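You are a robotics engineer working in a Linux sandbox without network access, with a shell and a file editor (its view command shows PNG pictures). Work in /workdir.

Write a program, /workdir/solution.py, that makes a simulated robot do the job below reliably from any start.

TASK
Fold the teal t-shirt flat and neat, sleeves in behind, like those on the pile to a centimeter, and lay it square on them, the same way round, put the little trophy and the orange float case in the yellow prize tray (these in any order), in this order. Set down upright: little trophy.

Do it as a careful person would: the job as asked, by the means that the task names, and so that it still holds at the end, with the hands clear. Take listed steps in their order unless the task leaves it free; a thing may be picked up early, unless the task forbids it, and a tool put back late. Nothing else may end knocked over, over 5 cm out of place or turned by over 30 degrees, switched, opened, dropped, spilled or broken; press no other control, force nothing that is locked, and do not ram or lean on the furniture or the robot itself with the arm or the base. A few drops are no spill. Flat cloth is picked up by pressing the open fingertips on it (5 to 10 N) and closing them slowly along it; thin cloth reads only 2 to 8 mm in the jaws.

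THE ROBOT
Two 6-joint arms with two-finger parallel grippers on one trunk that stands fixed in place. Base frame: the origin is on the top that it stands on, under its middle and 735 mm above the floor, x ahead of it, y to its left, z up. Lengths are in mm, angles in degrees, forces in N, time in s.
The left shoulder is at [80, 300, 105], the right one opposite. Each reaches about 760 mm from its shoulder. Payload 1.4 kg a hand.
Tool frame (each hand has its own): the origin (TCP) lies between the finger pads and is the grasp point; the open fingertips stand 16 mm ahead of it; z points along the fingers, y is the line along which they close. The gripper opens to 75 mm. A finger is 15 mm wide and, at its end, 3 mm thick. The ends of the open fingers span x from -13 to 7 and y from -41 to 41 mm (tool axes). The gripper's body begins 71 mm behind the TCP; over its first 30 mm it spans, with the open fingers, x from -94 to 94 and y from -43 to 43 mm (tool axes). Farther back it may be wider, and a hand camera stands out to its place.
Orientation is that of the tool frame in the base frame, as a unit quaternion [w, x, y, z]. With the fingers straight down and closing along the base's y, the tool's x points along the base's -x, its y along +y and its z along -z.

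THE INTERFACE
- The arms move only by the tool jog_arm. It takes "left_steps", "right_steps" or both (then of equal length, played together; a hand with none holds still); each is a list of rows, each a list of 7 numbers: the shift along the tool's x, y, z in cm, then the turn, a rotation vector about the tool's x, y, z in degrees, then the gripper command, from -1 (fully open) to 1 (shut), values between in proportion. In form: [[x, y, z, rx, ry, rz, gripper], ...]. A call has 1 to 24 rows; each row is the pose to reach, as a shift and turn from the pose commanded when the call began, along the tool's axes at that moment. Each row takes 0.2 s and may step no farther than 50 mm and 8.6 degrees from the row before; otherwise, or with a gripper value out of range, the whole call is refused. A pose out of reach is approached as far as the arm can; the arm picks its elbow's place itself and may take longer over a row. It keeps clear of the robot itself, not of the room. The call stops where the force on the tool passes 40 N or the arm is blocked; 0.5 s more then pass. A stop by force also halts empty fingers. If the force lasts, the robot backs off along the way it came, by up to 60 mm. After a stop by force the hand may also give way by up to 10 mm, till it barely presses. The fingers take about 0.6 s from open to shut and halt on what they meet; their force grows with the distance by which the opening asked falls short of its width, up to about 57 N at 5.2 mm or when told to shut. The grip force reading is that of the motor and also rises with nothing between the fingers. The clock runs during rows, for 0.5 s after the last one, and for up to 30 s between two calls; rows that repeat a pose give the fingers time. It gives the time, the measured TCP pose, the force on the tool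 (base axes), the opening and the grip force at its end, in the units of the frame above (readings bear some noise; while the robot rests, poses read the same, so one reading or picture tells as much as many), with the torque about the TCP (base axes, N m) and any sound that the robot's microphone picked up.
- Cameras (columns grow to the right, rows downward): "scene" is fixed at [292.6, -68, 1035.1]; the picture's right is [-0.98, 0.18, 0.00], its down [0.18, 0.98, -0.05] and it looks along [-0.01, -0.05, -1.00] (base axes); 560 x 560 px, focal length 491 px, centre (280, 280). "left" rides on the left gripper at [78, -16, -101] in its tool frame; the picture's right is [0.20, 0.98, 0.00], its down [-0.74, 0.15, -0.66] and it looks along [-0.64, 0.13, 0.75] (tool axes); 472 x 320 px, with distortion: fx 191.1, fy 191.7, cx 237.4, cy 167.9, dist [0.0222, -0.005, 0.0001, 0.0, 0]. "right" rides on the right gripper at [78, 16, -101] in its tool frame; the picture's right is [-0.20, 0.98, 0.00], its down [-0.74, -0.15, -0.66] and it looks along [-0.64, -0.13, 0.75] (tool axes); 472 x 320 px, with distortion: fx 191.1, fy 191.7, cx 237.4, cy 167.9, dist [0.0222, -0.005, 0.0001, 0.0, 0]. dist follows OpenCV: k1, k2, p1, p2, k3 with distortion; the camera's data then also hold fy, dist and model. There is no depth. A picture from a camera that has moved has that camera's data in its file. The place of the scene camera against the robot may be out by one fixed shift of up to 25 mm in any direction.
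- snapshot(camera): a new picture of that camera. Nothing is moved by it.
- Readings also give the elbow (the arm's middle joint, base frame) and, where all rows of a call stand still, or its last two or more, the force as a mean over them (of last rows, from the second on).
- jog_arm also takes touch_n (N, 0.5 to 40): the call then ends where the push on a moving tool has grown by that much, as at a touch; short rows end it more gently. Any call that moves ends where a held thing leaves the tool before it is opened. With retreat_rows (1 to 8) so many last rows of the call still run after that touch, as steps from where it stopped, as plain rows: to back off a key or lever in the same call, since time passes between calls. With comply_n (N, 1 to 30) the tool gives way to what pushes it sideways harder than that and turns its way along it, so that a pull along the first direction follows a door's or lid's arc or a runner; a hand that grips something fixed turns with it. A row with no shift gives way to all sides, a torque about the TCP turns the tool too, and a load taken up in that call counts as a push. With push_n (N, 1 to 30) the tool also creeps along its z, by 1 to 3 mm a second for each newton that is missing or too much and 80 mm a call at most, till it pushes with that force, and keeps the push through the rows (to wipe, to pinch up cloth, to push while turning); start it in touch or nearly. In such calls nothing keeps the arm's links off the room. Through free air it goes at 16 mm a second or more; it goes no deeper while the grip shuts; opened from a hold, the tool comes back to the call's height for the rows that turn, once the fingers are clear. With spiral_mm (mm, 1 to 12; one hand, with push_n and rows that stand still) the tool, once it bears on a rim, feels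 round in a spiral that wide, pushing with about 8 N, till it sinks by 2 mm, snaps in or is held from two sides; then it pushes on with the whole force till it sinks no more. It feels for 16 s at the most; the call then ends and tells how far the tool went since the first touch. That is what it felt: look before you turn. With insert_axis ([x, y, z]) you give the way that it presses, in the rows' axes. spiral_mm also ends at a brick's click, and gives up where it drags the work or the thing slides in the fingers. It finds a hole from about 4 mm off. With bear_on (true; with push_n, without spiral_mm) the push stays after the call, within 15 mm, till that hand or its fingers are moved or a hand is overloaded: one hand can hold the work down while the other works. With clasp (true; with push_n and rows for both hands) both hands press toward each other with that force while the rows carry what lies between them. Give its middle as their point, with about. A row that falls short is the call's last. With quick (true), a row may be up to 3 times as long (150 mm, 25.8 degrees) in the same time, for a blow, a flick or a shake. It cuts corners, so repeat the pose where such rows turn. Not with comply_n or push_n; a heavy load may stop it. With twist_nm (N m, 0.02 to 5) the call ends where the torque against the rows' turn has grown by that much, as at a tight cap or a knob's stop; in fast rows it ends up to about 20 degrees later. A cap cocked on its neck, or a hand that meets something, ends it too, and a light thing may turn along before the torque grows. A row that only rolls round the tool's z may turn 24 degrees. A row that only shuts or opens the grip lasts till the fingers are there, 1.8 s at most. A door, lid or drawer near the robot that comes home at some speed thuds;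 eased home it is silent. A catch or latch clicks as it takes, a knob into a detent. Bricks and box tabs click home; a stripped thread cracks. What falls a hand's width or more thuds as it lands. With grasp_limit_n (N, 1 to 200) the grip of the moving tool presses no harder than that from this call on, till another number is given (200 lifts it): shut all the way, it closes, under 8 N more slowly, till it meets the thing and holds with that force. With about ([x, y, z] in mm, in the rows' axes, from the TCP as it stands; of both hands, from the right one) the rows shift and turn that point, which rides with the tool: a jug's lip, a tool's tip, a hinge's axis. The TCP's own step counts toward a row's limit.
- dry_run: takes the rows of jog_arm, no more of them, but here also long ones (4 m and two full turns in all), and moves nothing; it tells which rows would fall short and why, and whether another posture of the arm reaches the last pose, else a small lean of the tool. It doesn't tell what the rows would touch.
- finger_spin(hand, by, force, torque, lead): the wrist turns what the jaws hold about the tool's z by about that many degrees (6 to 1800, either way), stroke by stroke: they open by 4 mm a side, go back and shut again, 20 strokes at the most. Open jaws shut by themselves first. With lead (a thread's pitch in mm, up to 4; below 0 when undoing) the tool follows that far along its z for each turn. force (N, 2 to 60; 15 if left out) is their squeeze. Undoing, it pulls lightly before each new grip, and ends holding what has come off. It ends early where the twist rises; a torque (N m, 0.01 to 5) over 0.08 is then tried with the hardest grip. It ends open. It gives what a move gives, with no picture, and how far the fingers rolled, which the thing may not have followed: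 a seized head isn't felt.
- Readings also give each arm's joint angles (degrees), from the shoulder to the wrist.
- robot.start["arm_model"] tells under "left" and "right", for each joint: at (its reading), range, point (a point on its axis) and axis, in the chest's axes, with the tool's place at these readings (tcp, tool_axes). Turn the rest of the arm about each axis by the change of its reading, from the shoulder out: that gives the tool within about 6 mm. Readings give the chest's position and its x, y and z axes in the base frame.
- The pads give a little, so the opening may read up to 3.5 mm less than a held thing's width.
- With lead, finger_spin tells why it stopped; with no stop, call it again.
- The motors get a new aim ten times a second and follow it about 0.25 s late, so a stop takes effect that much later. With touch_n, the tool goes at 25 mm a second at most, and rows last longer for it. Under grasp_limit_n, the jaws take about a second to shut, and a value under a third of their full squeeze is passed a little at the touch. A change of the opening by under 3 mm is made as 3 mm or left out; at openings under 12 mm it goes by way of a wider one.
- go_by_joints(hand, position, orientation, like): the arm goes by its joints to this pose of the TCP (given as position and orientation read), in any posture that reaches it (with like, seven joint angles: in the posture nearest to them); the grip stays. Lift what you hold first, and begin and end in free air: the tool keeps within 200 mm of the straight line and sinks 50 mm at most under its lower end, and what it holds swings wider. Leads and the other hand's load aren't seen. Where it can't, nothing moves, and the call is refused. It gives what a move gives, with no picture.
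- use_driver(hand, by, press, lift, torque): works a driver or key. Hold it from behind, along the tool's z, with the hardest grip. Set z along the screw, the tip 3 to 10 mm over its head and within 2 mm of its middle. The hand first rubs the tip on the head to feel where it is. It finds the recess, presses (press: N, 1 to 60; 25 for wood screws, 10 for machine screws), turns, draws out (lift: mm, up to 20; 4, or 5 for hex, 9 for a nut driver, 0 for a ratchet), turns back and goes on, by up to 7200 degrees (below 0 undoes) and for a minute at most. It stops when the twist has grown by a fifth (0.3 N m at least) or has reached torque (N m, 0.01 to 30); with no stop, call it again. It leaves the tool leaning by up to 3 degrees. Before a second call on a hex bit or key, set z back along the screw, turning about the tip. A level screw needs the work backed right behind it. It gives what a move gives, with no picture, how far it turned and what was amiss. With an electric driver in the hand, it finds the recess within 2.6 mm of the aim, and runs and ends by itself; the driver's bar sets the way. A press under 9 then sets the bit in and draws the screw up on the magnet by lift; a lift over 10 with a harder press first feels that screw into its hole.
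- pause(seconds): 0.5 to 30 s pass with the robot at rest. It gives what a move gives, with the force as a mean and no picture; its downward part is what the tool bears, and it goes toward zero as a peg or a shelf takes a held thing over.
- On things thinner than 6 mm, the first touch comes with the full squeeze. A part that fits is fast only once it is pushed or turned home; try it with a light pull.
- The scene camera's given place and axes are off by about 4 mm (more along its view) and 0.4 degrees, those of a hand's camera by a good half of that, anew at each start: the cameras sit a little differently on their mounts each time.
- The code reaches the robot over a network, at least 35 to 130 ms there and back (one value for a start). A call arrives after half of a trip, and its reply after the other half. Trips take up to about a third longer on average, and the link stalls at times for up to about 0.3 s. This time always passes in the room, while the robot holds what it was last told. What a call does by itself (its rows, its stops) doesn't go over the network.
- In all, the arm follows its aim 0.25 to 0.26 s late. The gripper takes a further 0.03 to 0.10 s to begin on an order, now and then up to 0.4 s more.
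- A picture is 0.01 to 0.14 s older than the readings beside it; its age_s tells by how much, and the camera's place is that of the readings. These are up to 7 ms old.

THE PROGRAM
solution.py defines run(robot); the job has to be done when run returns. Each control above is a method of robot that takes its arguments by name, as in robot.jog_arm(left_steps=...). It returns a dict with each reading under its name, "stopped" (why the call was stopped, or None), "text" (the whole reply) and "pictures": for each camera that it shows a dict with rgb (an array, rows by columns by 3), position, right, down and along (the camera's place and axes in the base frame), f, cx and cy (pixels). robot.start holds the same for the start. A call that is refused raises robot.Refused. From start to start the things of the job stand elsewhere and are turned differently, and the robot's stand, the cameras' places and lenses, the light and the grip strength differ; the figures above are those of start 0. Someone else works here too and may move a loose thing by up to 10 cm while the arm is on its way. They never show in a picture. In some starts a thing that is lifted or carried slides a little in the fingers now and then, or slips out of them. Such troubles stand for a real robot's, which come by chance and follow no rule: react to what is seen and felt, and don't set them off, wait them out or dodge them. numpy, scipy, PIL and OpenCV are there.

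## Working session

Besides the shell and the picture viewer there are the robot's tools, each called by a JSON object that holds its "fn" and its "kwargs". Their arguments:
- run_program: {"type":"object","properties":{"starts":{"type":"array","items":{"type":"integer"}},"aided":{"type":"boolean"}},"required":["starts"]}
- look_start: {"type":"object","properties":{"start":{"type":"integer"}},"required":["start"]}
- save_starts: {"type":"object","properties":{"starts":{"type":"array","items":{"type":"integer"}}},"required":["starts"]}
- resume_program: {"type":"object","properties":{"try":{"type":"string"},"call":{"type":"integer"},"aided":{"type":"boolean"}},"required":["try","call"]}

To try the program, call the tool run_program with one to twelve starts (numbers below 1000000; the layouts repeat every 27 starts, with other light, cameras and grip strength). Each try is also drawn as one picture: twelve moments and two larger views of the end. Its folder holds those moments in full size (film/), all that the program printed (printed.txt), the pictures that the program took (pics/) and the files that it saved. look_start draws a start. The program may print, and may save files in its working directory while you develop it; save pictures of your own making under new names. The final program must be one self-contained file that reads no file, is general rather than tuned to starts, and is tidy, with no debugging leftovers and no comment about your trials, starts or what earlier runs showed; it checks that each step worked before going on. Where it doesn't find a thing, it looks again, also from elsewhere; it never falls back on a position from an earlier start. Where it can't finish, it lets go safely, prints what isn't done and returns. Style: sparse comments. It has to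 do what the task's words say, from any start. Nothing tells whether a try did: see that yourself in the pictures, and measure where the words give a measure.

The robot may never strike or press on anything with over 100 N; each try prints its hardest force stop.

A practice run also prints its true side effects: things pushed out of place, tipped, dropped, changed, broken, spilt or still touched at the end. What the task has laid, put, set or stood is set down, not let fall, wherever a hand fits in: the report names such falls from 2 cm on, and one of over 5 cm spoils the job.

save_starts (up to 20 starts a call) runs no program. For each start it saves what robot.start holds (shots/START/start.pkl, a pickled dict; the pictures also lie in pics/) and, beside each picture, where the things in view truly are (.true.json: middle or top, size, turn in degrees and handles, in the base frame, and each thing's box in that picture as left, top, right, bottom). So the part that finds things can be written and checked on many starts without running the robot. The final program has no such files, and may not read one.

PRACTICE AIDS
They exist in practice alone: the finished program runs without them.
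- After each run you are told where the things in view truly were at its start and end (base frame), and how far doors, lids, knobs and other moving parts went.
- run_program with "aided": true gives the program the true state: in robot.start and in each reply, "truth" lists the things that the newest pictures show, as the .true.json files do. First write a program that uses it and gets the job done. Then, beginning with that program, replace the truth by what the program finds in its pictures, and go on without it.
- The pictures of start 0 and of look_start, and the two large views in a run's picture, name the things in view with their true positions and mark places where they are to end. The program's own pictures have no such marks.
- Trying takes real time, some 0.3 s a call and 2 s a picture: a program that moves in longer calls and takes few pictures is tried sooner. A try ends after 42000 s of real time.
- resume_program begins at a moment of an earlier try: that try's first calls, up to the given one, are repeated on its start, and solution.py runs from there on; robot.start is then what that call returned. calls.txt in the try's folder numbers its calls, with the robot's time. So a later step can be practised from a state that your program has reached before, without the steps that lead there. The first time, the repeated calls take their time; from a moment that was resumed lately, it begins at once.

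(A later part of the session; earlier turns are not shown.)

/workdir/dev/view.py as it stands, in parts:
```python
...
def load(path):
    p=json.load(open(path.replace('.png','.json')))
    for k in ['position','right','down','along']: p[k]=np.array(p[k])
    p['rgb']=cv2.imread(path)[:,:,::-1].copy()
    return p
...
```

```bash
cd /workdir; cat dev/dbg.py dev/build.py dev/y.sh dev/x.sh dev/co.py dev/sh.py dev/pv.py; ls dev/src dev/*.py | head -0
```

```text
import json, os, pickle, time
np.set_printoptions(precision=1, suppress=True, linewidth=200)
T0 = time.time()
LAST = {}


def log(*a):
    with open('log.txt', 'a') as f:
        print(f'[{time.time() - T0:.0f}]', *a, file=f)


_check = Bot.check
def check(self, arms):
    for arm in arms:
        tip, R = self.where(arm)
        log(f" t={self.read['t']:.1f} {arm.name[0]} aim={arm.aim[0]} d={tip - arm.aim[0]} dr={turn_vector(R @ arm.aim.R.T)} F={np.array(self.read[arm.name + '_ft_force'])} gap={self.opening(arm)} gf={self.read[arm.name + '_gripper_force']}", self.read['stopped'] or '')
        with open('joints.txt', 'a') as f:
            print(json.dumps([arm.name, arm.asked[2].tolist(), self.joints(arm).tolist(), self.read[arm.name + '_ft_force'], tip.tolist(), arm.aim[0].tolist(), self.read[arm.name + '_moment']]), file=f)
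    if self.read['stopped'] or 'reach' in self.read['text'] or 'short' in self.read['text']:
        log([l for l in self.read['text'].split('\n') if 'reach' in l or 'stop' in l or 'short' in l])
    _check(self, arms)
Bot.check = check


def snapshot(self, camera):
    r = self.robot.snapshot(camera=camera)
    LAST['truth'] = r.get('truth', [])
    for t in LAST['truth']:
        if 'centre' in t: LAST.setdefault('all', {})[t['name'] + str(t['name'].startswith('folded') and t['centre'][2] > 20)] = t
    return View(r['pictures'][camera])
Bot.snapshot = snapshot


def keep(view, tag):
    LAST['k'] = LAST.get('k', 0) + 1
    os.makedirs('v', exist_ok=True)
    name = f"v/{LAST['k']:02d}_{tag}"
    cv2.imwrite(name + '.png', view.rgb[:, :, ::-1])
    pickle.dump(dict(pos=view.pos, R=view.R, f=view.f, c=view.c, k=view.k, truth=LAST.get('truth'), all=LAST.get('all'), free=view.free > 0), open(name + '.pkl', 'wb'))
    log('pic', name)
    return view


def true_shirt():
    return [t for t in LAST['truth'] if t['name'] == 'teal t-shirt'][0]


def show(bot, tag, view=None):
    keep(view or bot.scene(), 'S_' + tag)
    try:
        t = true_shirt()
        log(tag, {k: t[k] for k in t if k not in ('name', 'box', 'corners')})
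    except IndexError:
        pass


def peek(bot, arm, tag):
    keep(bot.look(arm), arm.name[0] + '_' + tag)


def true_frame(side):
    t = true_shirt()
    k = 0 if side > 0 else 1
    seen = np.array([t['neck'], t['own_corners'][k], t['own_corners'][3 - k]])[:, :2]
    model = np.array([(0, 0), (434, 166.5 * side), (88, 252 * side)])
    return least_squares(lambda x: (placed(x, model) - seen).ravel(), np.r_[seen[0], 0]).x


def variant(robot):
    return VAR.get(round(float(robot.start['pictures']['scene']['f']), 1), '{}')


def save_cal(bot):
    pickle.dump((bot.scene_error, bot.left.errors, bot.right.errors), open('cal.pkl', 'wb'))
    log('cal', bot.scene_error, bot.left.errors, bot.right.errors)


FAKE = os.environ.get('FAKE')


def resume(robot, start, cal):
    first = robot.start
    robot.start = pickle.load(open(f'/workdir/shots/{start}/start.pkl', 'rb'))
    bot = Bot(robot)
    if not FAKE:
        bot.scene_error, bot.left.errors, bot.right.errors = pickle.load(open(f'/workdir/runs/{cal}/cal.pkl', 'rb'))
    bot.read = robot.pause(seconds=0.5)
    for arm in bot.arms:
        bot.adopt(arm, 30)
        bot.park(arm)
    return bot


def nth():
    """How many tries have been made since the build."""
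    return 0 if FAKE else max(int(d[:3]) for d in os.listdir('/workdir/runs') if os.path.exists(f'/workdir/runs/{d}/printed.txt')) - BUILT - 1


def truth_of(name):
    t = [t for t in LAST.get('all', {}).values() if t['name'] == name]
    if not t: return np.full(3, np.nan)
    t = max(t, key=lambda t: t['centre'][2])
    return np.r_[t['centre'][:2], t.get('yaw', 0)]


def true_pile():
    return truth_of('folded teal t-shirt') - [0, 0, 90]


def state(tag, frame):
    a = LAST.get('all', {})
    if 'teal t-shirtFalse' in a:
        t = a['teal t-shirtFalse']
        log('STATE', tag, 'centre', local(frame, t['centre']), 'neck', local(frame, t['neck']), 'top', t['top_z'], 'corners', local(frame, np.array(t['own_corners'])).ravel(),
            'pile', *[np.r_[local(frame, a[k]['centre']), a[k]['yaw'] - 90 - frame[2]] for k in ('folded teal t-shirtTrue', 'folded teal t-shirtFalse') if k in a])


def corners_log(bot, tag, pile, arm=None):
    keep(bot.scene(), 'S_' + tag)
    if FAKE: return
    if 'teal t-shirtFalse' not in LAST.get('all', {}): return
    t = LAST['all']['teal t-shirtFalse']
    c = np.array(t['corners']); l = local(pile, c); o = np.argsort(bearing_all(l - l.mean(0)))
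    log('CORN', tag, *np.round(np.c_[l, c[:, 2]][o]).astype(int), 'neck', np.round(np.r_[local(pile, t['neck']), t['neck'][2]]), 'hem', np.round(np.c_[local(pile, np.array(t['own_corners'][:2])), np.array(t['own_corners'])[:2, 2]]).ravel(), 'top', t['top_z'], 'pile', local(pile, true_pile()), round(true_pile()[2] - pile[2]))


def bearing_all(l):
    return np.arctan2(l[:, 1], l[:, 0])


import os, sys, pickle, glob, re
# build.py final | build.py [experiment.py] start:variant ...
src=''.join(open(f).read() for f in sorted(glob.glob('/workdir/dev/src/*.py')))
args=sys.argv[1:]
if args==['final']:
    src=''.join(l for l in src.splitlines(True) if not l.rstrip().endswith('#D'))
    src=re.sub(r'\n{4,}','\n\n\n',src)
else:
    exp=open(args.pop(0)).read() if args and args[0].endswith('.py') else ''
    table={}
    for a in args:
        s,v=a.split(':',1)
        st=pickle.load(open(f'/workdir/shots/{s}/start.pkl','rb'))
        k=round(float(st['pictures']['scene']['f']),1); assert k not in table
        table[k]=v
    src+=open('/workdir/dev/dbg.py').read()+f'\nVAR={table}\nBUILT={max(int(d[:3]) for d in os.listdir("/workdir/runs"))}\n'+exp
compile(src,'solution.py','exec')
open('/workdir/solution.py','w').write(src)
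# y.sh runfolder : side pictures (right camera) and top views of a transfer
cd /workdir
grep -E "^\[[0-9]+\] (CORN|gap|edge down|laid|packet|union|print|on pile)" runs/$1/log.txt | cut -d']' -f2- | sed 's/  */ /g;s/\[ /[/g' | cut -c1-150
V0=-340 RES=1.9 python3 dev/pv.py 6 35 $(ls runs/$1/v/*_S_*.png | grep -v packet | tail -6)
python3 - $1 <<'P'
import cv2,numpy as np,glob,sys
a=cv2.imread('dev/o.png'); fs=sorted(glob.glob(f'runs/{sys.argv[1]}/v/*_l_*.png'))[-8:]
ims=[cv2.imread(f)[:240,46:426] for f in fs]
while len(ims)%4: ims.append(ims[0]*0)
b=np.vstack([np.hstack(ims[k:k+4]) for k in range(0,len(ims),4)])
a=cv2.resize(a,(b.shape[1],int(a.shape[0]*b.shape[1]/a.shape[1])));cv2.imwrite('dev/o.png',np.vstack([a,b]))
P
# x.sh runfolders : transfer experiment summary + pictures
cd /workdir
for r in "$@"; do echo == $r; grep -E "^\[[0-9]+\] (CORN|gap|edge down|laid|packet|union|print|on pile)" runs/$r/log.txt | cut -d']' -f2- | sed 's/  */ /g;s/\[ /[/g'; done
V0=-340 RES=1.6 python3 dev/pv.py 5 35 $(for r in "$@"; do ls runs/$r/v/*_S_*.png | grep -v packet; done); cp dev/o.png dev/o2.png
python3 dev/sh.py 150,620,-160,160,1.4,10 4 $(for r in "$@"; do ls runs/$r/v/*_l_*.png | grep -v packet; done)
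python3 -c "
import cv2,numpy as np
a=cv2.imread('dev/o2.png');b=cv2.imread('dev/o.png');b=cv2.resize(b,(a.shape[1],int(b.shape[0]*a.shape[1]/b.shape[1])));cv2.imwrite('dev/o.png',np.vstack([a,b]))"
# co.py RUN starts : the packet's true corners, in its own frame on the table and in the pile's frame on the pile
import sys,glob; _a=sys.argv; sys.argv=_a[:1]
exec(open('/workdir/dev/vw.py').read())
for s in _a[2:]:
    last=None; print('==',s)
    fs=sorted(glob.glob(f'/workdir/runs/{_a[1]}_start{s}/v/*.pkl'))
    k=[i for i,f in enumerate(fs) if 'S_half.' in f]
    for f in fs[k[0]:] if k else []:
        d=pickle.load(open(f,'rb')); a=d['all']; t=a.get('teal t-shirtFalse') or a.get('teal t-shirtTrue')
        if not any(x['name']=='teal t-shirt' for x in d['truth']) or any(x in f for x in('edge','over','laid')): continue
        c=np.array(t['corners']); p=a['folded teal t-shirtTrue']
        if t['centre'][2]>30: fr=np.r_[p['centre'][:2],p['yaw']-90]
        else:
            m=c[:,:2].mean(0); y=bearing(m-t['neck'][:2]); l=local(np.r_[m,y],c); o=np.argsort(np.arctan2(l[:,1],l[:,0]))
            e=(c[o[1]]-c[o[0]]+c[o[2]]-c[o[3]]); fr=np.r_[m,bearing(e)]
        l=local(fr,c); o=np.argsort(np.arctan2(l[:,1],l[:,0]))
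        if last is not None and np.abs(c-last).max()<6: continue
        last=c
        print(f.split('/')[-1][:-4].ljust(12),np.round(fr).astype(int),*np.round(np.c_[l,c[:,2]][o]).astype(int),'neck',np.round(local(fr,t['neck'])).astype(int),'mid',np.round(local(fr,t['centre'])).astype(int),'top',t['top_z'])
# sh.py x0,x1,y0,y1,res,z COLS files : like vw.py, with whole hand pictures
import sys; _a=sys.argv; sys.argv=_a[:1]
exec(open('/workdir/dev/vw.py').read())
a=[float(x) for x in _a[1].split(',')]
sheet([label(ortho(loadv(f),*a) if '_S_' in f else cv2.imread(f)[:260,40:432].copy(),f) for f in _a[3:] if f.endswith('png')],int(_a[2]))
# pv.py COLS z files : pictures drawn from above in the top pile shirt's frame, with its outline and the shirt's true points
import sys; _a=sys.argv; sys.argv=_a[:1]
exec(open('/workdir/dev/vw.py').read())
ims=[]; res=float(os.environ.get('RES',1.0)); V0=float(os.environ.get('V0',-150))
for f in [f for f in _a[3:] if f.endswith('png')]:
    v=loadv(f); a=pickle.load(open(f[:-4]+'.pkl','rb'))['all']; p=a['folded teal t-shirtTrue']; fr=np.r_[p['centre'][:2],p['yaw']-90]
    im=v.top_view(v.rgb,np.arange(-150,150,res),np.arange(V0,140,res),float(_a[2]),fr)[0][:,:,::-1].copy()
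    px=lambda uv:(int(round((uv[1]-V0)/res)),int(round((uv[0]+150)/res)))
    cv2.rectangle(im,px((-114.5,-94.5)),px((114.5,94.5)),(0,0,255),1)
    t=a.get('teal t-shirtFalse')
    for c in t['corners']+[t['neck']]: cv2.circle(im,px(local(fr,v.ground(v.project(np.array(c)),float(_a[2])))),2,(0,255,255),-1)
    ims.append(label(im,f))
sheet(ims,int(_a[1]))
```

```bash
cd /workdir; for s in 1 4 10 18 19; do echo == $s; grep -E "^\[[0-9]+\] (CORN|edge gap|packet|print|on pile|fish in|pile )" runs/043_start$s/log.txt | cut -d']' -f2- | sed 's/  */ /g;s/\[ /[/g' | cut -c1-210; done
```

```text
== 1
 pile [443.1 282.4 -7.1] 0.5347222222222222 true [444. 287. -6.]
 packet [326.3 -47.7 181.7] [231.3 196.3] 2.8309233025853415
 packet [317.4 -55.2 -0.4] [230.1 196.7] 0.8537565287263962
 pile [443.3 283.8 -5.8] 0.6111111111111112 true [444. 287. -6.]
 packet [417.2 14.9 -6.7] [228.8 196.9] 2.9669754329440194
 print [np.float64(-2.6080034411115616)] [447.6 13.1 22. ]
 fish in packet [30.4 1.8] 4.118632632408719
 CORN before [-91 -352 29] [111 -363 24] [116 -176 16] [-99 -197 16] neck [-103. -268. 2.] hem [-64. -298. 9. -67. -234. 9.] top 33.0 pile [0.4 3.2] 0
 edge gap 5.1 z -2.6813883458733194 [-1.8 6. 0.5]
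 CORN edge [-92 -348 29] [111 -356 25] [109 -169 16] [-97 -187 15] neck [-103. -263. 2.] hem [-65. -294. 9. -67. -229. 9.] top 32.0 pile [0.4 3.2] 0
 CORN hand [-8.7 69.5] 74.06729838567401
 CORN laid [-75 -111 41] [124 -83 63] [70 100 61] [-118 43 44] neck [-99. -11. 43.] hem [-66. -61. 53. -60. 29. 50.] top 91.0 pile [0.4 3.2] 0
 print [np.float64(2.5599163018363758), np.float64(2.739826736839712)] [476.2 280.6 65.7]
 on pile [2.9 -4. ] 4.3 [11.2 8.8 7.1 1.8]
 CORN onpile [-75 -111 41] [124 -83 63] [70 100 61] [-118 43 44] neck [-99. -11. 43.] hem [-66. -61. 53. -60. 29. 50.] top 91.0 pile [0.4 3.2] 0
 CORN stroke [1.1 8.8] hand [0.3 17. ] 47.92201525261095
 CORN stroke [-7.3 8.5] hand [-10.5 14.3] 46.53635294752005
 print [np.float64(0.3569656595791404), np.float64(1.3177210680442162)] [473.7 284.7 65.7]
 on pile [-0.1 0.9] 2.5 [2.9 3.1 4.5 4.6]
 CORN onpile [-87 -99 53] [113 -94 48] [70 100 60] [-122 55 44] neck [-104. 4. 43.] hem [-67. -55. 52. -61. 32. 51.] top 92.0 pile [0.4 3.2] 0
== 4
 pile [478.1 399.6 3.7] 0.7638888888888888 true [464. 398. 4.]
 packet [379.9 115.1 178. ] [225.8 197.4] 2.3759517081037074
 packet [363.3 135.2 0.6] [226.1 199.3] 2.654935275080906
 pile [479.1 402. 4.4] 0.7291666666666666 true [464. 398. 4.]
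 packet [496.3 127.2 6.2] [228.5 197.8] 2.7131376101722577
 print [np.float64(3.7116160633516726)] [530.8 121. 22. ]
 fish in packet [33.7 -9.8] -2.4406543853042137
 CORN before [-113 -358 25] [95 -363 13] [89 -175 21] [-111 -189 22] neck [-119. -281. 2.] hem [-88. -298. 10. -87. -240. 10.] top 37.0 pile [-15.4 -2.8] 0
 edge gap 4.6 z -1.6596646041879897 [-5.2 3.7 1.9]
 CORN edge [-113 -358 25] [96 -360 13] [80 -171 21] [-108 -183 21] neck [-120. -280. 2.] hem [-90. -298. 10. -89. -236. 10.] top 36.0 pile [-15.4 -2.8] 0
 CORN hand [-8.6 66.3] 70.64027143999462
 CORN laid [-92 -111 54] [113 -92 50] [66 94 56] [-101 75 50] neck [-101. -26. 43.] hem [-77. -48. 52. -76. 27. 54.] top 88.0 pile [-15.4 -2.8] 0
 print [np.float64(9.77964181411875), np.float64(9.18991365755409)] [520.1 393.2 68. ]
 on pile [5.5 -6.6] 7.5 [19.5 15.2 12.6 3.1]
 CORN onpile [-92 -111 54] [113 -92 50] [66 94 56] [-101 75 50] neck [-101. -26. 43.] hem [-77. -48. 52. -76. 27. 54.] top 88.0 pile [-15.4 -2.8] 0
 CORN stroke [1.3 15.2] hand [-2.2 21. ] 49.89563441046354
 CORN stroke [-13.3 14.2] hand [-15.8 18.2] 48.25017200829636
 print [np.float64(1.8738535149682916), np.float64(3.057667377798569)] [512.6 395.2 69.1]
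 on pile [-0.9 0.2] 0.5 [0.5 1.4 0.9 1.5]
 CORN onpile [-105 -97 54] [107 -93 60] [66 94 56] [-100 90 45] neck [-112. -10. 43.] hem [-78. -47. 51. -77. 31. 52.] top 88.0 pile [-15.4 -2.8] 0
== 10
 pile [348.1 394.1 6.4] 0.7777777777777778 true [346. 392. 7.]
 packet [377.9 120.2 181.6] [228.4 208.7] 2.4168991630131527
 packet [368.1 129.4 -0.6] [227.5 208. ] 2.637019230769231
 pile [347.9 393.9 6.1] 0.7430555555555556 true [346. 392. 7.]
 packet [374.1 124.8 8.3] [225.9 209.3] 2.6012708498808577
 print [np.float64(10.184090288331687), np.float64(10.484553459958773)] [403.6 129. 16.3]
 fish in packet [29.8 -0.1] 2.0227700510605473
 CORN before [-96 -367 19] [104 -369 14] [99 -168 12] [-106 -194 17] neck [-108. -270. 2.] hem [-75. -314. 10. -78. -226. 11.] top 36.0 pile [-2. -1.7] 1
 edge gap 8.0 z -0.15150871981195202 [-3.7 6.3 2.6]
 CORN edge [-97 -363 19] [104 -365 14] [94 -162 12] [-105 -187 13] neck [-110. -266. 2.] hem [-76. -311. 10. -79. -222. 11.] top 36.0 pile [-2. -1.7] 1
 CORN hand [-8.2 78.2] 80.3229774804669
 CORN laid [-84 -109 53] [116 -100 49] [85 93 54] [-96 74 49] neck [-99. -6. 43.] hem [-65. -55. 51. -68. 40. 51.] top 81.0 pile [-2. -1.7] 1
 print [np.float64(12.308757939634457), np.float64(12.790643252425465)] [382.2 398. 65.1]
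 on pile [4.8 -1.8] 4.4 [11.3 6.8 9.7 3.4]
 CORN onpile [-84 -109 53] [116 -100 49] [85 93 54] [-96 74 49] neck [-99. -6. 43.] hem [-65. -55. 51. -68. 40. 51.] top 81.0 pile [-2. -1.7] 1
 CORN stroke [-9.3 6.4] hand [-13.8 11.1] 50.14013989966353
 CORN stroke [-0.7 6.7] hand [-3.4 12.2] 51.78656051198849
 print [np.float64(6.935096118596786), np.float64(8.821640301769488)] [375.2 402.1 66.8]
 on pile [-1.7 5.4] -0.3 [6. 5.9 5.5 5.3]
 CORN onpile [-94 -99 49] [112 -100 55] [86 92 53] [-98 85 42] neck [-108. 5. 43.] hem [-68. -53. 51. -70. 44. 51.] top 81.0 pile [-1.9 -0.7] 1
== 18
 pile [321.7 330.6 9.8] 0.7638888888888888 true [322. 330. 11.]
 packet [326.7 49.5 181.6] [229.6 195.1] 0.8644747393744988
 packet [315. 54.3 0.3] [224.8 194.2] 0.88915857605178
 pile [321.3 330.3 9.8] 0.7361111111111112 true [322. 330. 11.]
 packet [364.5 66. 12.1] [225.3 196.2] 2.7424603174603175
 print [np.float64(12.470055368638548), np.float64(12.648707279420186)] [395.2 70.9 16.9]
 fish in packet [31.1 -1.6] 0.4710297761738218
 CORN before [-97 -356 21] [105 -361 3] [100 -174 27] [-108 -193 26] neck [-109. -273. 2.] hem [-71. -304. 11. -76. -244. 9.] top 36.0 pile [0.6 -0.4] 1
 edge gap 7.7 z 0 [-3.2 3.1 3.4]
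 CORN edge [-97 -356 21] [105 -358 4] [94 -171 28] [-104 -182 18] neck [-111. -271. 2.] hem [-73. -302. 11. -76. -242. 8.] top 37.0 pile [0.6 -0.4] 1
 CORN hand [-9.4 65.5] 68.61921153704286
 CORN laid [-94 -112 53] [104 -109 52] [82 77 54] [-96 79 52] neck [-101. -9. 43.] hem [-70. -59. 51. -67. 22. 52.] top 84.0 pile [0.6 -0.4] 1
 print [np.float64(14.860080153057584), np.float64(15.406124242643717)] [350.8 325.5 64.9]
 on pile [-2.9 -10.7] 4.9 [16. 17.9 4.8 9.4]
 CORN onpile [-94 -112 53] [104 -109 52] [82 77 54] [-96 79 52] neck [-101. -9. 43.] hem [-70. -59. 51. -67. 22. 52.] top 84.0 pile [0.6 -0.4] 1
 CORN stroke [7.5 16.2] hand [6.8 20.6] 51.56058675969534
 CORN stroke [7.9 4.9] hand [7.6 7.9] 52.09621011624868
 print [np.float64(3.982420831806042), np.float64(5.81893034174384)] [354.7 336.8 65.8]
 on pile [3.2 5.3] -5.3 [11.4 13.8 2.5 8.2]
 CORN onpile [-101 -91 58] [97 -110 44] [93 82 53] [-85 103 45] neck [-103. 10. 43.] hem [-72. -45. 51. -63. 39. 49.] top 77.0 pile [0.6 -0.4] 1
 CORN stroke [1.7 -11.3] hand [0.3 -15.1] 50.33544492936643
 CORN stroke [-8.7 -10.8] hand [-14.7 -19.3] 51.7566255511031
 print [np.float64(14.562687494284024), np.float64(14.991076651902336)] [345.3 325.7 64.1]
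 on pile [-8.3 -9.5] 4.6 [14.7 19.2 5.5 13.6]
 CORN onpile [-97 -115 46] [100 -110 40] [83 76 55] [-109 76 45] neck [-114. -16. 43.] hem [-74. -59. 50. -77. 15. 50.] top 75.0 pile [0.6 -0.4] 1
 CORN stroke [13. 4.1] hand [11.1 4.3] 52.65631421058391
 CORN stroke [12.5 14.6] hand [9.2 17.1] 51.56814786875198
 print [np.float64(5.538483005593367), np.float64(7.44998613834743)] [353.2 334.7 63.9]
 on pile [1.2 2.6] -3.7 [7.2 8.2 3.2 5.1]
 CORN onpile [-101 -98 55] [98 -111 43] [92 81 55] [-85 104 44] neck [-102. 10. 43.] hem [-73. -53. 51. -69. 32. 50.] top 76.0 pile [0.6 -0.4] 1
== 19
 pile [420.3 431.3 -3.4] 0.6805555555555556 true [418. 436. -2.]
 packet [375.5 154.7 182.5] [226.9 198.3] 2.255285201435979
 packet [366.2 150.1 -11.5] [227.9 196.8] 2.4362842397776894
 pile [420.2 431.6 -4. ] 0.5833333333333334 true [418. 436. -2.]
 packet [394.3 156.5 -1.4] [227.5 198.2] 2.338288273089092
 packet [395. 156.8 -1.6] [227.7 198.2] 2.3607874648453193
 print [np.float64(3.5470173233625717), np.float64(4.192769192234086)] [426.4 151.1 19.1]
 fish in packet [31.6 -4.8] 5.472584412234795
 CORN before [-96 -362 15] [100 -369 21] [97 -173 18] [-110 -205 17] neck [-109. -297. 2.] hem [-78. -306. 8. -67. -236. 6.] top 33.0 pile [-2.5 4.2] 2
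 edge gap 6.7 z -0.09724673774079484 [-0.9 2.9 4.5]
 CORN edge [-96 -362 15] [101 -365 21] [90 -170 18] [-107 -199 14] neck [-109. -292. 2.] hem [-78. -306. 7. -67. -234. 6.] top 34.0 pile [-2.5 4.2] 2
 CORN hand [-6.7 67.3] 71.19990619095066
 CORN laid [-74 -115 42] [122 -94 59] [81 101 46] [-96 73 46] neck [-95. -32. 43.] hem [-68. -66. 49. -53. 36. 47.] top 86.0 pile [-2.5 4.2] 2
 print [np.float64(7.2142458168543175), np.float64(6.530639777479509)] [456.4 417.6 67.2]
 on pile [5.2 -9.7] 5.4 [18.7 15.8 10.6 3.4]
 CORN onpile [-74 -115 42] [122 -94 59] [81 101 46] [-96 73 46] neck [-95. -32. 43.] hem [-68. -66. 49. -53. 36. 47.] top 86.0 pile [-2.5 4.2] 2
 CORN stroke [-0.2 15.8] hand [-1.8 19.1] 51.211672482487074
 CORN stroke [-10.7 15.3] hand [-11.1 21.4] 48.60949227488288
 print [np.float64(1.769139818181602), np.float64(0.6747555027920691)] [450.3 422.9 67.8]
 on pile [-1. -1.7] -0.3 [1.8 1.5 2.3 2.1]
 CORN onpile [-87 -93 43] [111 -95 53] [82 101 46] [-98 88 43] neck [-103. -15. 46.] hem [-73. -57. 48. -56. 46. 48.] top 86.0 pile [-2.5 4.2] 2
```

```bash
cd /workdir; RES=1.0 V0=-150 python3 dev/pv.py 5 55 $(for s in 1 4 10 18 19; do ls runs/043_start$s/v/*_l_packet.png | tail -3; done | awk '{a[NR]=$0} END{for(k=1;k<=3;k++) for(i=0;i<5;i++) print a[i*3+k]}'); ls runs/043_start1 runs/043_start1/film
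```

```text
runs/043_start1:
cal.pkl
calls.txt
film
film.png
joints.txt
log.txt
pics
printed.txt
solution.py
v

runs/043_start1/film:
00_0s.png
01_30s.png
02_62s.png
03_78s.png
04_105s.png
05_122s.png
06_172s.png
07_215s.png
08_258s.png
09_284s.png
10_307s.png
11_320s.png
```

View /workdir/dev/o.png

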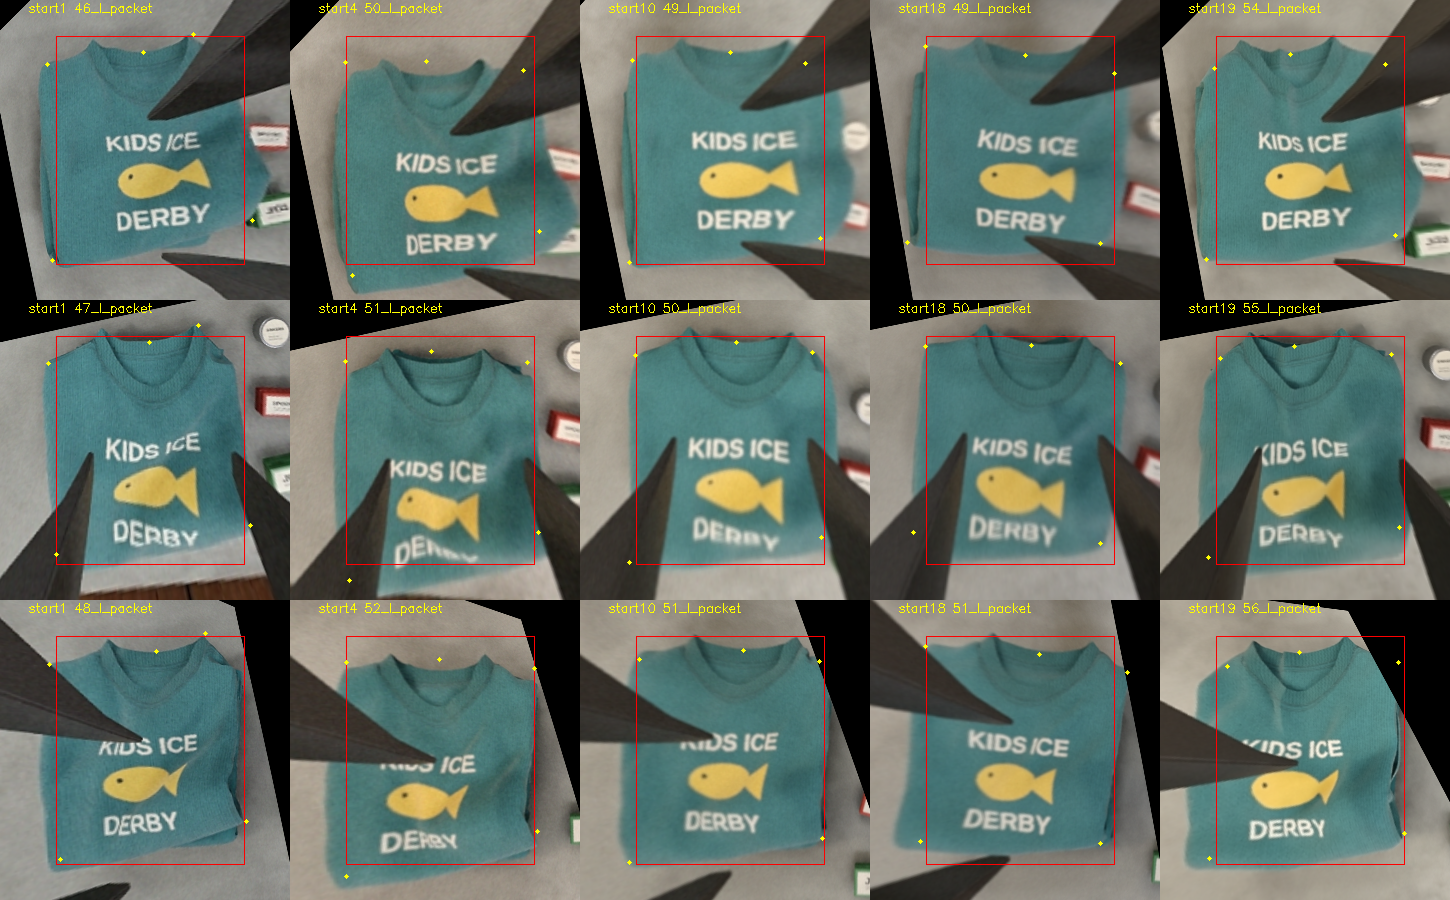

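View /workdir/runs/043_start1/film.png

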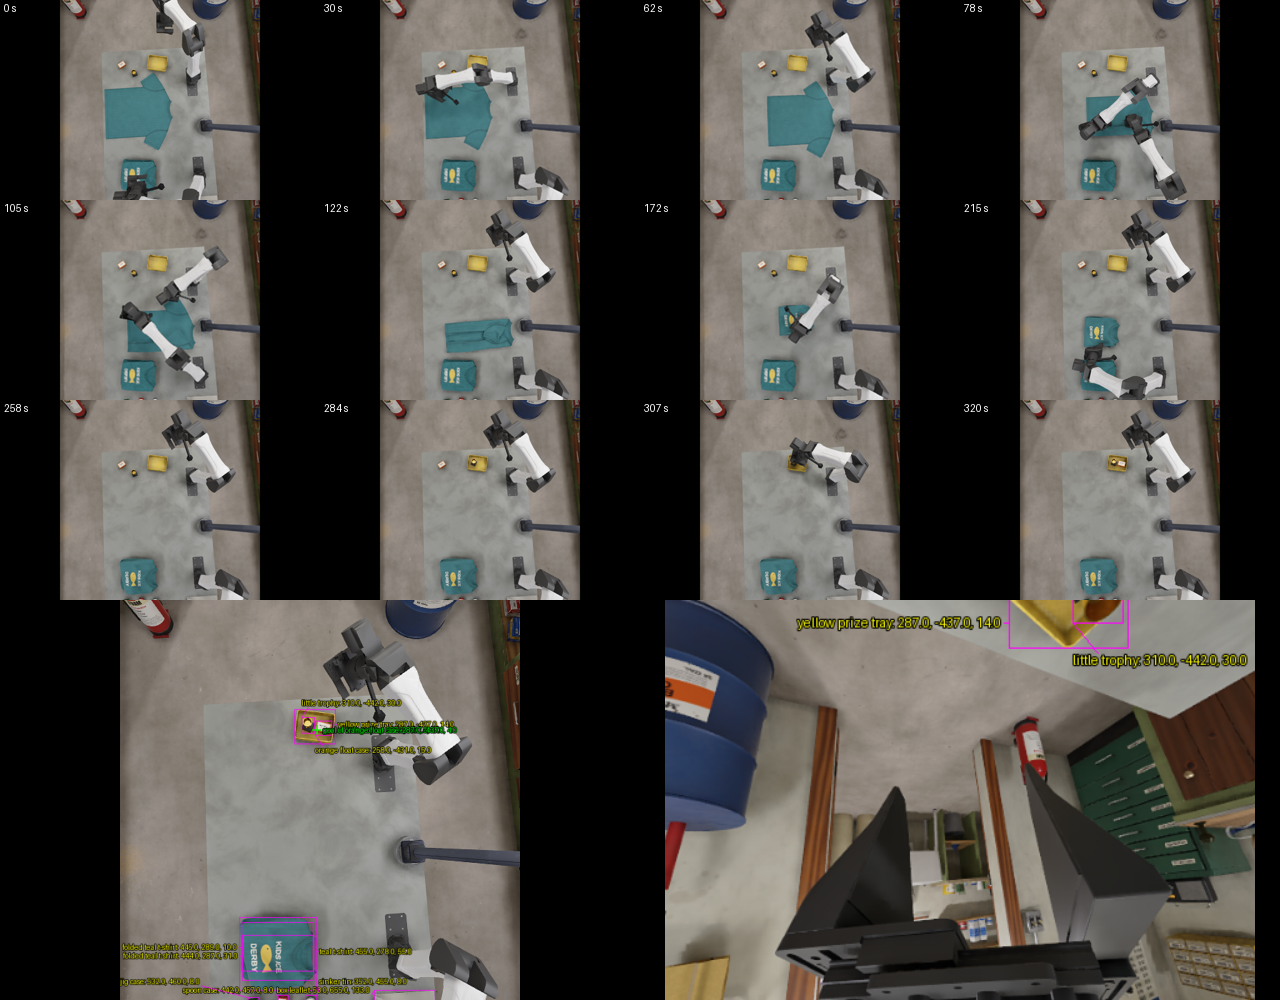

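```bash
cd /workdir; ls runs/043_start1/v/*.png | tr '\n' ' ' | sed 's#runs/043_start1/v/##g'; python3 - <<'E'
import pickle,glob
f=sorted(glob.glob('runs/043_start1/v/*.pkl'))[-1]
d=pickle.load(open(f,'rb'))
for k,t in d['all'].items():
    if 'shirt' in k: print(k,t)
E
```

```text
01_l_first.png 02_l_first.png 03_l_packet.png 04_l_packet.png 05_l_packet.png 06_S_survey.png 07_S_held.png 08_r_held.png 09_l_cuff.png 10_S_flap.png 11_r_flap.png 12_S_held.png 13_l_held.png 14_r_cuff.png 15_S_flap.png 16_l_flap.png 17_S_halfheld.png 18_S_half.png 19_S_packet.png 20_l_packet.png 21_l_packet.png 22_l_packet.png 23_S_packet.png 24_l_packet.png 25_l_packet.png 26_l_packet.png 27_S_packet.png 28_l_packet.png 29_l_packet.png 30_l_packet.png 31_l_packet.png 32_l_packet.png 33_S_before.png 34_l_edge.png 35_S_edge.png 36_l_over.png 37_l_over.png 38_l_over.png 39_S_laid.png 40_l_packet.png 41_l_packet.png 42_S_onpile.png 43_l_packet.png 44_l_packet.png 45_S_onpile.png 46_l_packet.png 47_l_packet.png 48_l_packet.png 49_S_survey.png 50_r_close_trophy.png 51_r_close_trophy.png 52_r_tray.png 53_r_set.png 54_S_survey.png 55_r_into.png 56_r_close_case.png 57_r_close_case.png 58_r_tray.png 59_r_set.png 60_S_survey.png 61_r_into.png teal t-shirtFalse {'name': 'teal t-shirt', 'centre': [455.0, 278.0, 55.0], 'corners': [[327.0, 351.0, 44.0], [347.0, 194.0, 53.0], [546.0, 179.0, 48.0], [523.0, 376.0, 60.0]], 'top_z': 92.0, 'own_corners': [[371.0, 236.0, 52.0], [386.0, 322.0, 51.0], [467.0, 265.0, 53.0], [415.0, 307.0, 61.0]], 'lies_open': 0.28, 'neck': [340.0, 298.0, 43.0]}
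folded teal t-shirtTrue {'name': 'folded teal t-shirt', 'centre': [444.0, 287.0, 31.0], 'size': [189.0, 229.0, 21.0], 'yaw': 84.0, 'tilt': 0, 'foot_top_z': [21.0, 42.0]}
folded teal t-shirtFalse {'name': 'folded teal t-shirt', 'centre': [445.0, 289.0, 10.0], 'size': [189.0, 229.0, 21.0], 'yaw': 82.0, 'tilt': 0, 'foot_top_z': [-2.0, 22.0]}
```

```bash
cd /workdir; python3 - <<'E'
import cv2,numpy as np,glob
rows=[]
for s in (1,4,10,18):
    fs=sorted(glob.glob(f'runs/043_start{s}/v/*_l_*.png'))
    e=[f for f in fs if 'edge' in f or 'over' in f]
    pk=[f for f in fs if 'packet' in f]
    sel=[e[0],e[1],e[3],pk[-3],pk[-1]]
    rows.append(np.hstack([cv2.imread(f)[:260,66:406] for f in sel]))
cv2.imwrite('dev/o.png',np.vstack(rows))
E
```

```text
(no output)
```

View /workdir/dev/o.png

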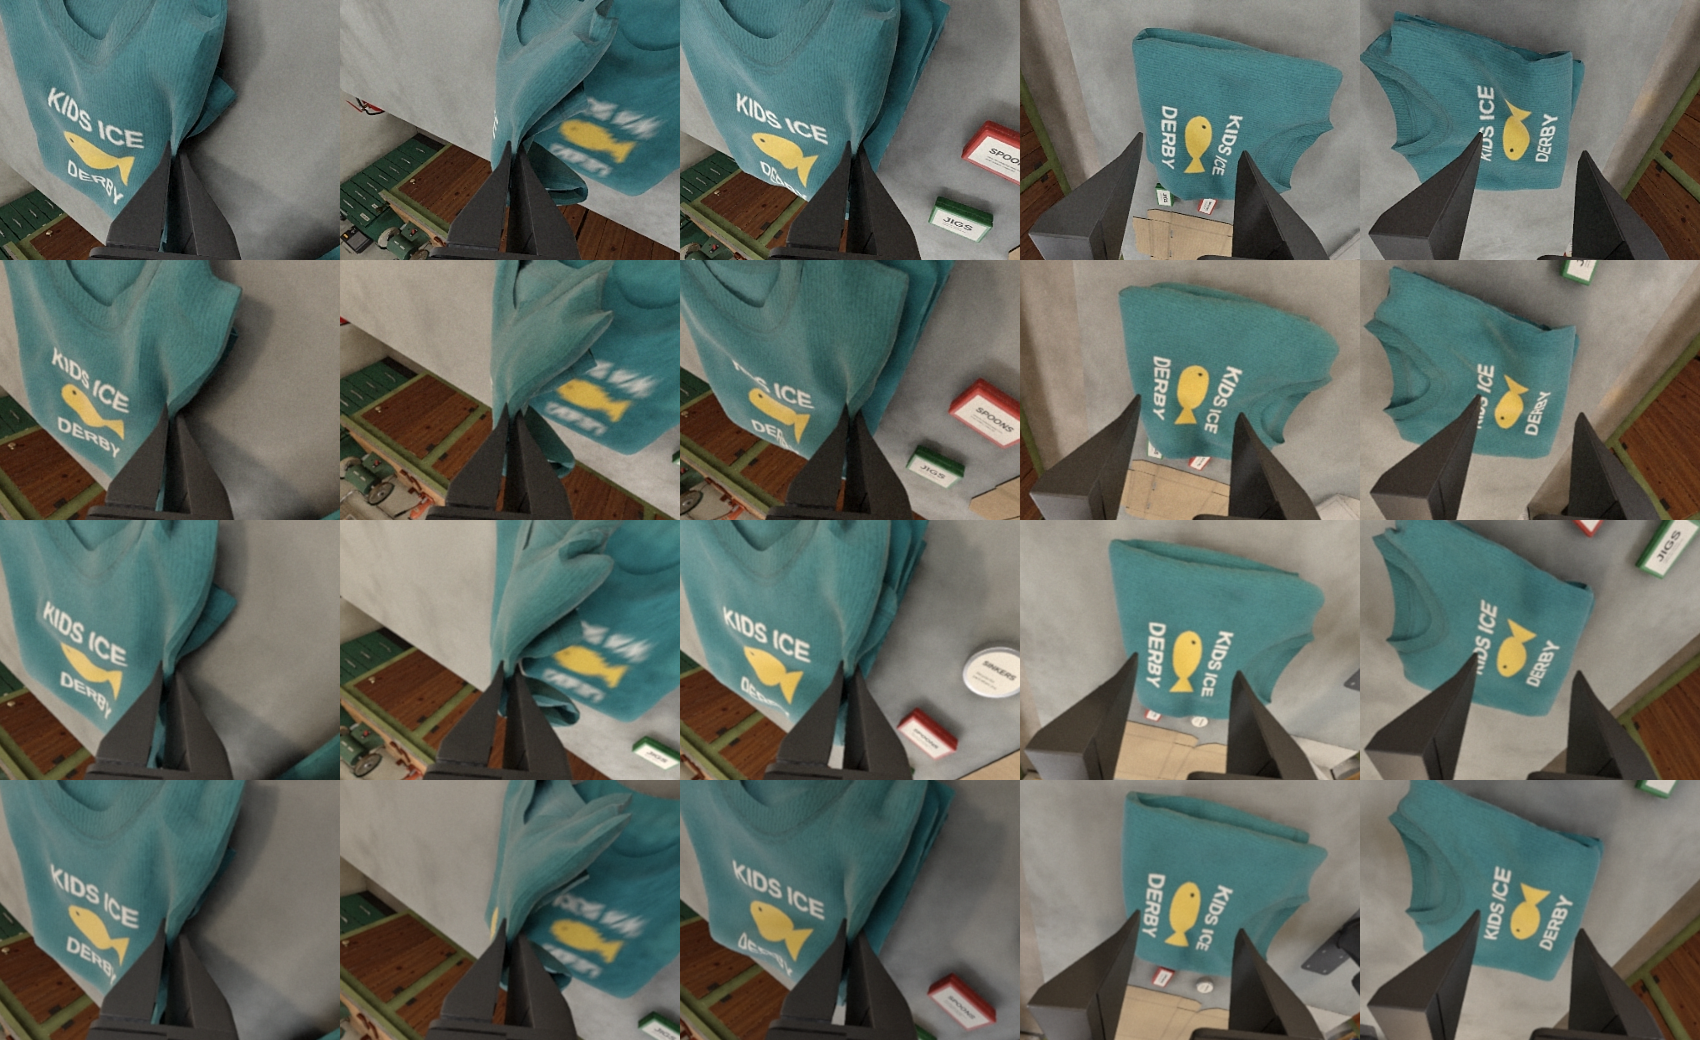

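```bash
cd /workdir
for s in 3 5 17 19 23 8; do echo == $s; grep -E "^\[[0-9]+\] (trouble|grip |set |in tray|tray|close)" runs/043_start$s/log.txt | cut -d']' -f2- | sed 's/  */ /g;s/\[ /[/g' | cut -c1-150 | head -32; cat runs/043_start$s/printed.txt | tail -3; done
```

```text
== 3
 close orange float case [410.2 -372.2 103. ] 0.86 true [411. -371. 102.]
 close orange float case [410.7 -372.6 102. ] 0.85 true [411. -371. 102.]
 grip orange float case [410.7 -372.6 2.3] gap 33.6 tilt 0.0
 tray [284. -437.8 78. ] 0.7245332840966943 true [283. -436. 79.] slot [-0. -22.8]
 set [-1.2 -1.1 0.3] 33.6
 in tray little trophy [-16. -26.6] -0.37 true [-1.1 -167.9]
 in tray orange float case [-0.6 -20.2] 0.81 true [0.2 -20.4]
 close little trophy [261.5 -618.6 38.5] -1.0 true [447. -472. -104.]
 trouble the little trophy is not where it was
 in tray little trophy [-16.4 -24.7] -0.37 true [-4. -167.9]
 in tray orange float case [-0.6 -20.2] 0.8 true [-0.1 -20.4]
 close little trophy [447.9 -473.8 -14.5] 0.38 true [447. -472. -104.]
 close little trophy [449.3 -472.3 -12.5] 0.36 true [447. -472. -104.]
 grip little trophy [449.3 -472.3 3.9] gap 33.3 tilt 3.0000000000000444
 tray [284.2 -438.3 79. ] 0.5769535325577411 true [283. -436. 79.] slot [-0.1 33.8]
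 set [-0.5 0.7 -0.8] 33.3
 in tray little trophy [1.2 39.1] -0.25 true [1.7 37.7]
 in tray orange float case [-0.6 -20.2] 0.81 true [0.8 -20.8]
 close little trophy [263. -617.8 33.5] -1.0 true [246. -427. -104.]
 trouble the little trophy is not where it was
 in tray little trophy [1.2 39.1] -0.24 true [1.5 38.5]
 in tray orange float case [-0.6 -20.2] 0.82 true [0.7 -20. ]
Not done, the t-shirt: the cloth could not be pinched up
Not done, the prize tray: not seen standing in the tray: little trophy
== 5
 close little trophy [476. -288.8 35. ] 0.57 true [477. -285. 128.]
 close little trophy [475.9 -289.2 35.5] 0.54 true [477. -285. 128.]
 grip little trophy [475.9 -289.2 0.9] gap 33.6 tilt 0.0
 tray [220.7 -405. 105. ] 0.8080596471527481 true [223. -402. 106.] slot [-1. 21.4]
 set [0.3 -0.4 1.8] 33.6
 in tray little trophy [0.3 19. ] 0.68 true [1. 16.]
 in tray orange float case [22.6 35.2] -0.43 true [-72.5 -258.4]
 close orange float case [488.8 -404.9 -27.5] 0.81 true [490. -402. 153.]
 close orange float case [487.8 -404.8 -27.5] 0.77 true [490. -402. 153.]
 grip orange float case [487.8 -404.8 0.1] gap 33.6 tilt 3.0000000000000444
 tray [221.5 -404.3 106. ] 0.6381999084692067 true [223. -402. 106.] slot [-1.4 -24.5]
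 set [1.1 -0.5 5.5] 33.6
 in tray little trophy [-0.4 20.2] 0.6 true [1.3 17.1]
 in tray orange float case [-3.2 -28.9] 0.72 true [0.7 -28.5]
Not done, the t-shirt: the cloth could not be pinched up
== 17
 close little trophy [391.3 -277.3 55. ] 0.55 true [392. -277. 141.]
 close little trophy [391. -277.5 -39.5] 0.57 true [392. -277. 141.]
 grip little trophy [391. -277.5 2.1] gap 33.8 tilt 0.0
 tray [229.8 -305. 97. ] 0.8867650048706588 true [230. -303. 98.] slot [-0.4 -28.6]
 set [-0.6 -0.4 1.1] 33.8
 in tray little trophy [1.8 -28.3] 0.54 true [2.4 -31.1]
 in tray orange float case [3. -36.4] -0.27 true [54.1 -273.7]
 close orange float case [493.6 -217.5 75. ] 0.8 true [493. -213. 75.]
 close orange float case [493.3 -217.8 75. ] 0.79 true [493. -213. 75.]
 grip orange float case [493.3 -217.8 0.2] gap 33.4 tilt 0.0
 trouble a move was cut short: out of reach
 in tray little trophy [1.8 -28.3] 0.53 true [2.8 -31.7]
 in tray orange float case [2. -36.3] -0.28 true [75.6 26.7]
Not done, the t-shirt: the cloth could not be pinched up
Not done, the prize tray: not seen standing in the tray: orange float case
== 19
 close little trophy [417.8 -238.5 -45.5] 0.43 true [418. -235. -44.]
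 close little trophy [417.9 -238.6 46. ] 0.42 true [418. -235. -44.]
 grip little trophy [417.9 -238.6 0.5] gap 33.5 tilt 0.0
 tray [294.5 -327.5 87. ] 0.8502436500591088 true [295. -324. 88.] slot [-0.3 -27.7]
 set [-0.7 -0.2 0.4] 33.5
 in tray little trophy [1. -28.] 0.35 true [3.2 -30.9]
 in tray orange float case [-21. -46.1] -0.24 true [120.6 -239.9]
 close orange float case [535.2 -218.1 115.5] 0.81 true [537. -214. 116.]
 close orange float case [535.4 -217.4 116.5] 0.77 true [537. -214. 116.]
 grip orange float case [535.4 -217.4 0.9] gap 49.6 tilt 14.999999999999996
 tray [294. -327.5 87. ] 0.6665814442045032 true [295. -324. 88.] slot [-0.3 -33.7]
 set [5.4 -0.8 10.7] 49.7
 in tray little trophy [-4. 0.9] 0.61 true [-1.5 -0.6]
 in tray orange float case [1. -45.] 0.58 true [4.9 -41.4]
== 23
 close little trophy [424.6 -417.3 -38. ] 0.54 true [427. -413. 142.]
 close little trophy [424.3 -417.3 49.5] 0.53 true [427. -413. 142.]
 grip little trophy [424.3 -417.3 -1. ] gap 33.5 tilt 0.0
 trouble a move was cut short: stopped in row 3 (right hand): the held thing left the tool; the commanded pose is now the measured one
 in tray little trophy [27. 45.] -1.0 true [-61.7 -151.1]
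 in tray orange float case [6.2 71.6] -0.38 true [2.2 -262.7]
 close little trophy [425.1 -417.6 51. ] 0.54 true [426. -415. 140.]
 close little trophy [424. -419. 50.] 0.52 true [426. -415. 140.]
 grip little trophy [424. -419. 0.1] gap 33.5 tilt 0.0
 trouble a move was cut short: stopped in row 5 (right hand): the held thing left the tool; the commanded pose is now the measured one
 in tray little trophy [-5.7 -42.3] 0.34 true [13.3 -11.9]
 in tray orange float case [18.4 -15. ] -0.35 true [2.6 -263.4]
 close orange float case [528.8 -341. -40.5] 0.78 true [529. -338. -40.]
 close orange float case [527.8 -340.8 140.5] 0.74 true [529. -338. -40.]
 grip orange float case [527.8 -340.8 -1.7] gap 33.5 tilt 8.999999999999984
 tray [268.7 -373. 97. ] 0.5984921682728982 true [270. -369. 97.] slot [1.1 21.7]
 set [-1.9 6.7 21.9] 33.7
 in tray little trophy [11. -45.2] 0.45 true [25.9 -13.3]
 in tray orange float case [-13.3 33.4] 0.01 true [-3.5 32. ]
Not done, the t-shirt: a move was cut short: stopped in row 5 (left hand): the held thing left the tool; the commanded pose is now the measured one
Not done, the prize tray: not seen standing in the tray: orange float case
== 8
 close little trophy [451.4 -259.5 57. ] 0.52 true [452. -261. 55.]
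 close little trophy [451.6 -258.7 54.5] 0.52 true [452. -261. 55.]
 grip little trophy [451.6 -258.7 0.3] gap 33.6 tilt 0.0
 tray [328.7 -391.2 82. ] 0.8089493197128609 true [329. -391. 82.] slot [0.3 -28.9]
 set [2.1 -0.6 0.3] 33.6
 in tray little trophy [0.6 -31. ] 0.5 true [-1.8 -34.1]
 in tray orange float case [-0.6 -39.1] -0.12 true [-14.7 -229.8]
 close orange float case [552. -436.6 95. ] 0.79 true [553. -437. -86.]
 close orange float case [552.2 -437.2 95.5] 0.75 true [553. -437. -86.]
 grip orange float case [552.2 -437.2 2.7] gap 49.6 tilt 24.000000000000004
 tray [327.8 -390.3 83. ] 0.6677879876649503 true [328. -391. 82.] slot [0.1 -23.7]
 set [-1.6 1.2 11.3] 49.6
 in tray little trophy [30.4 24.4] 0.79 true [28.9 21.6]
 in tray orange float case [-0.3 -25. ] 0.82 true [0.1 -24.9]
Not done, the t-shirt: the edges of the folded t-shirt were not seen
```

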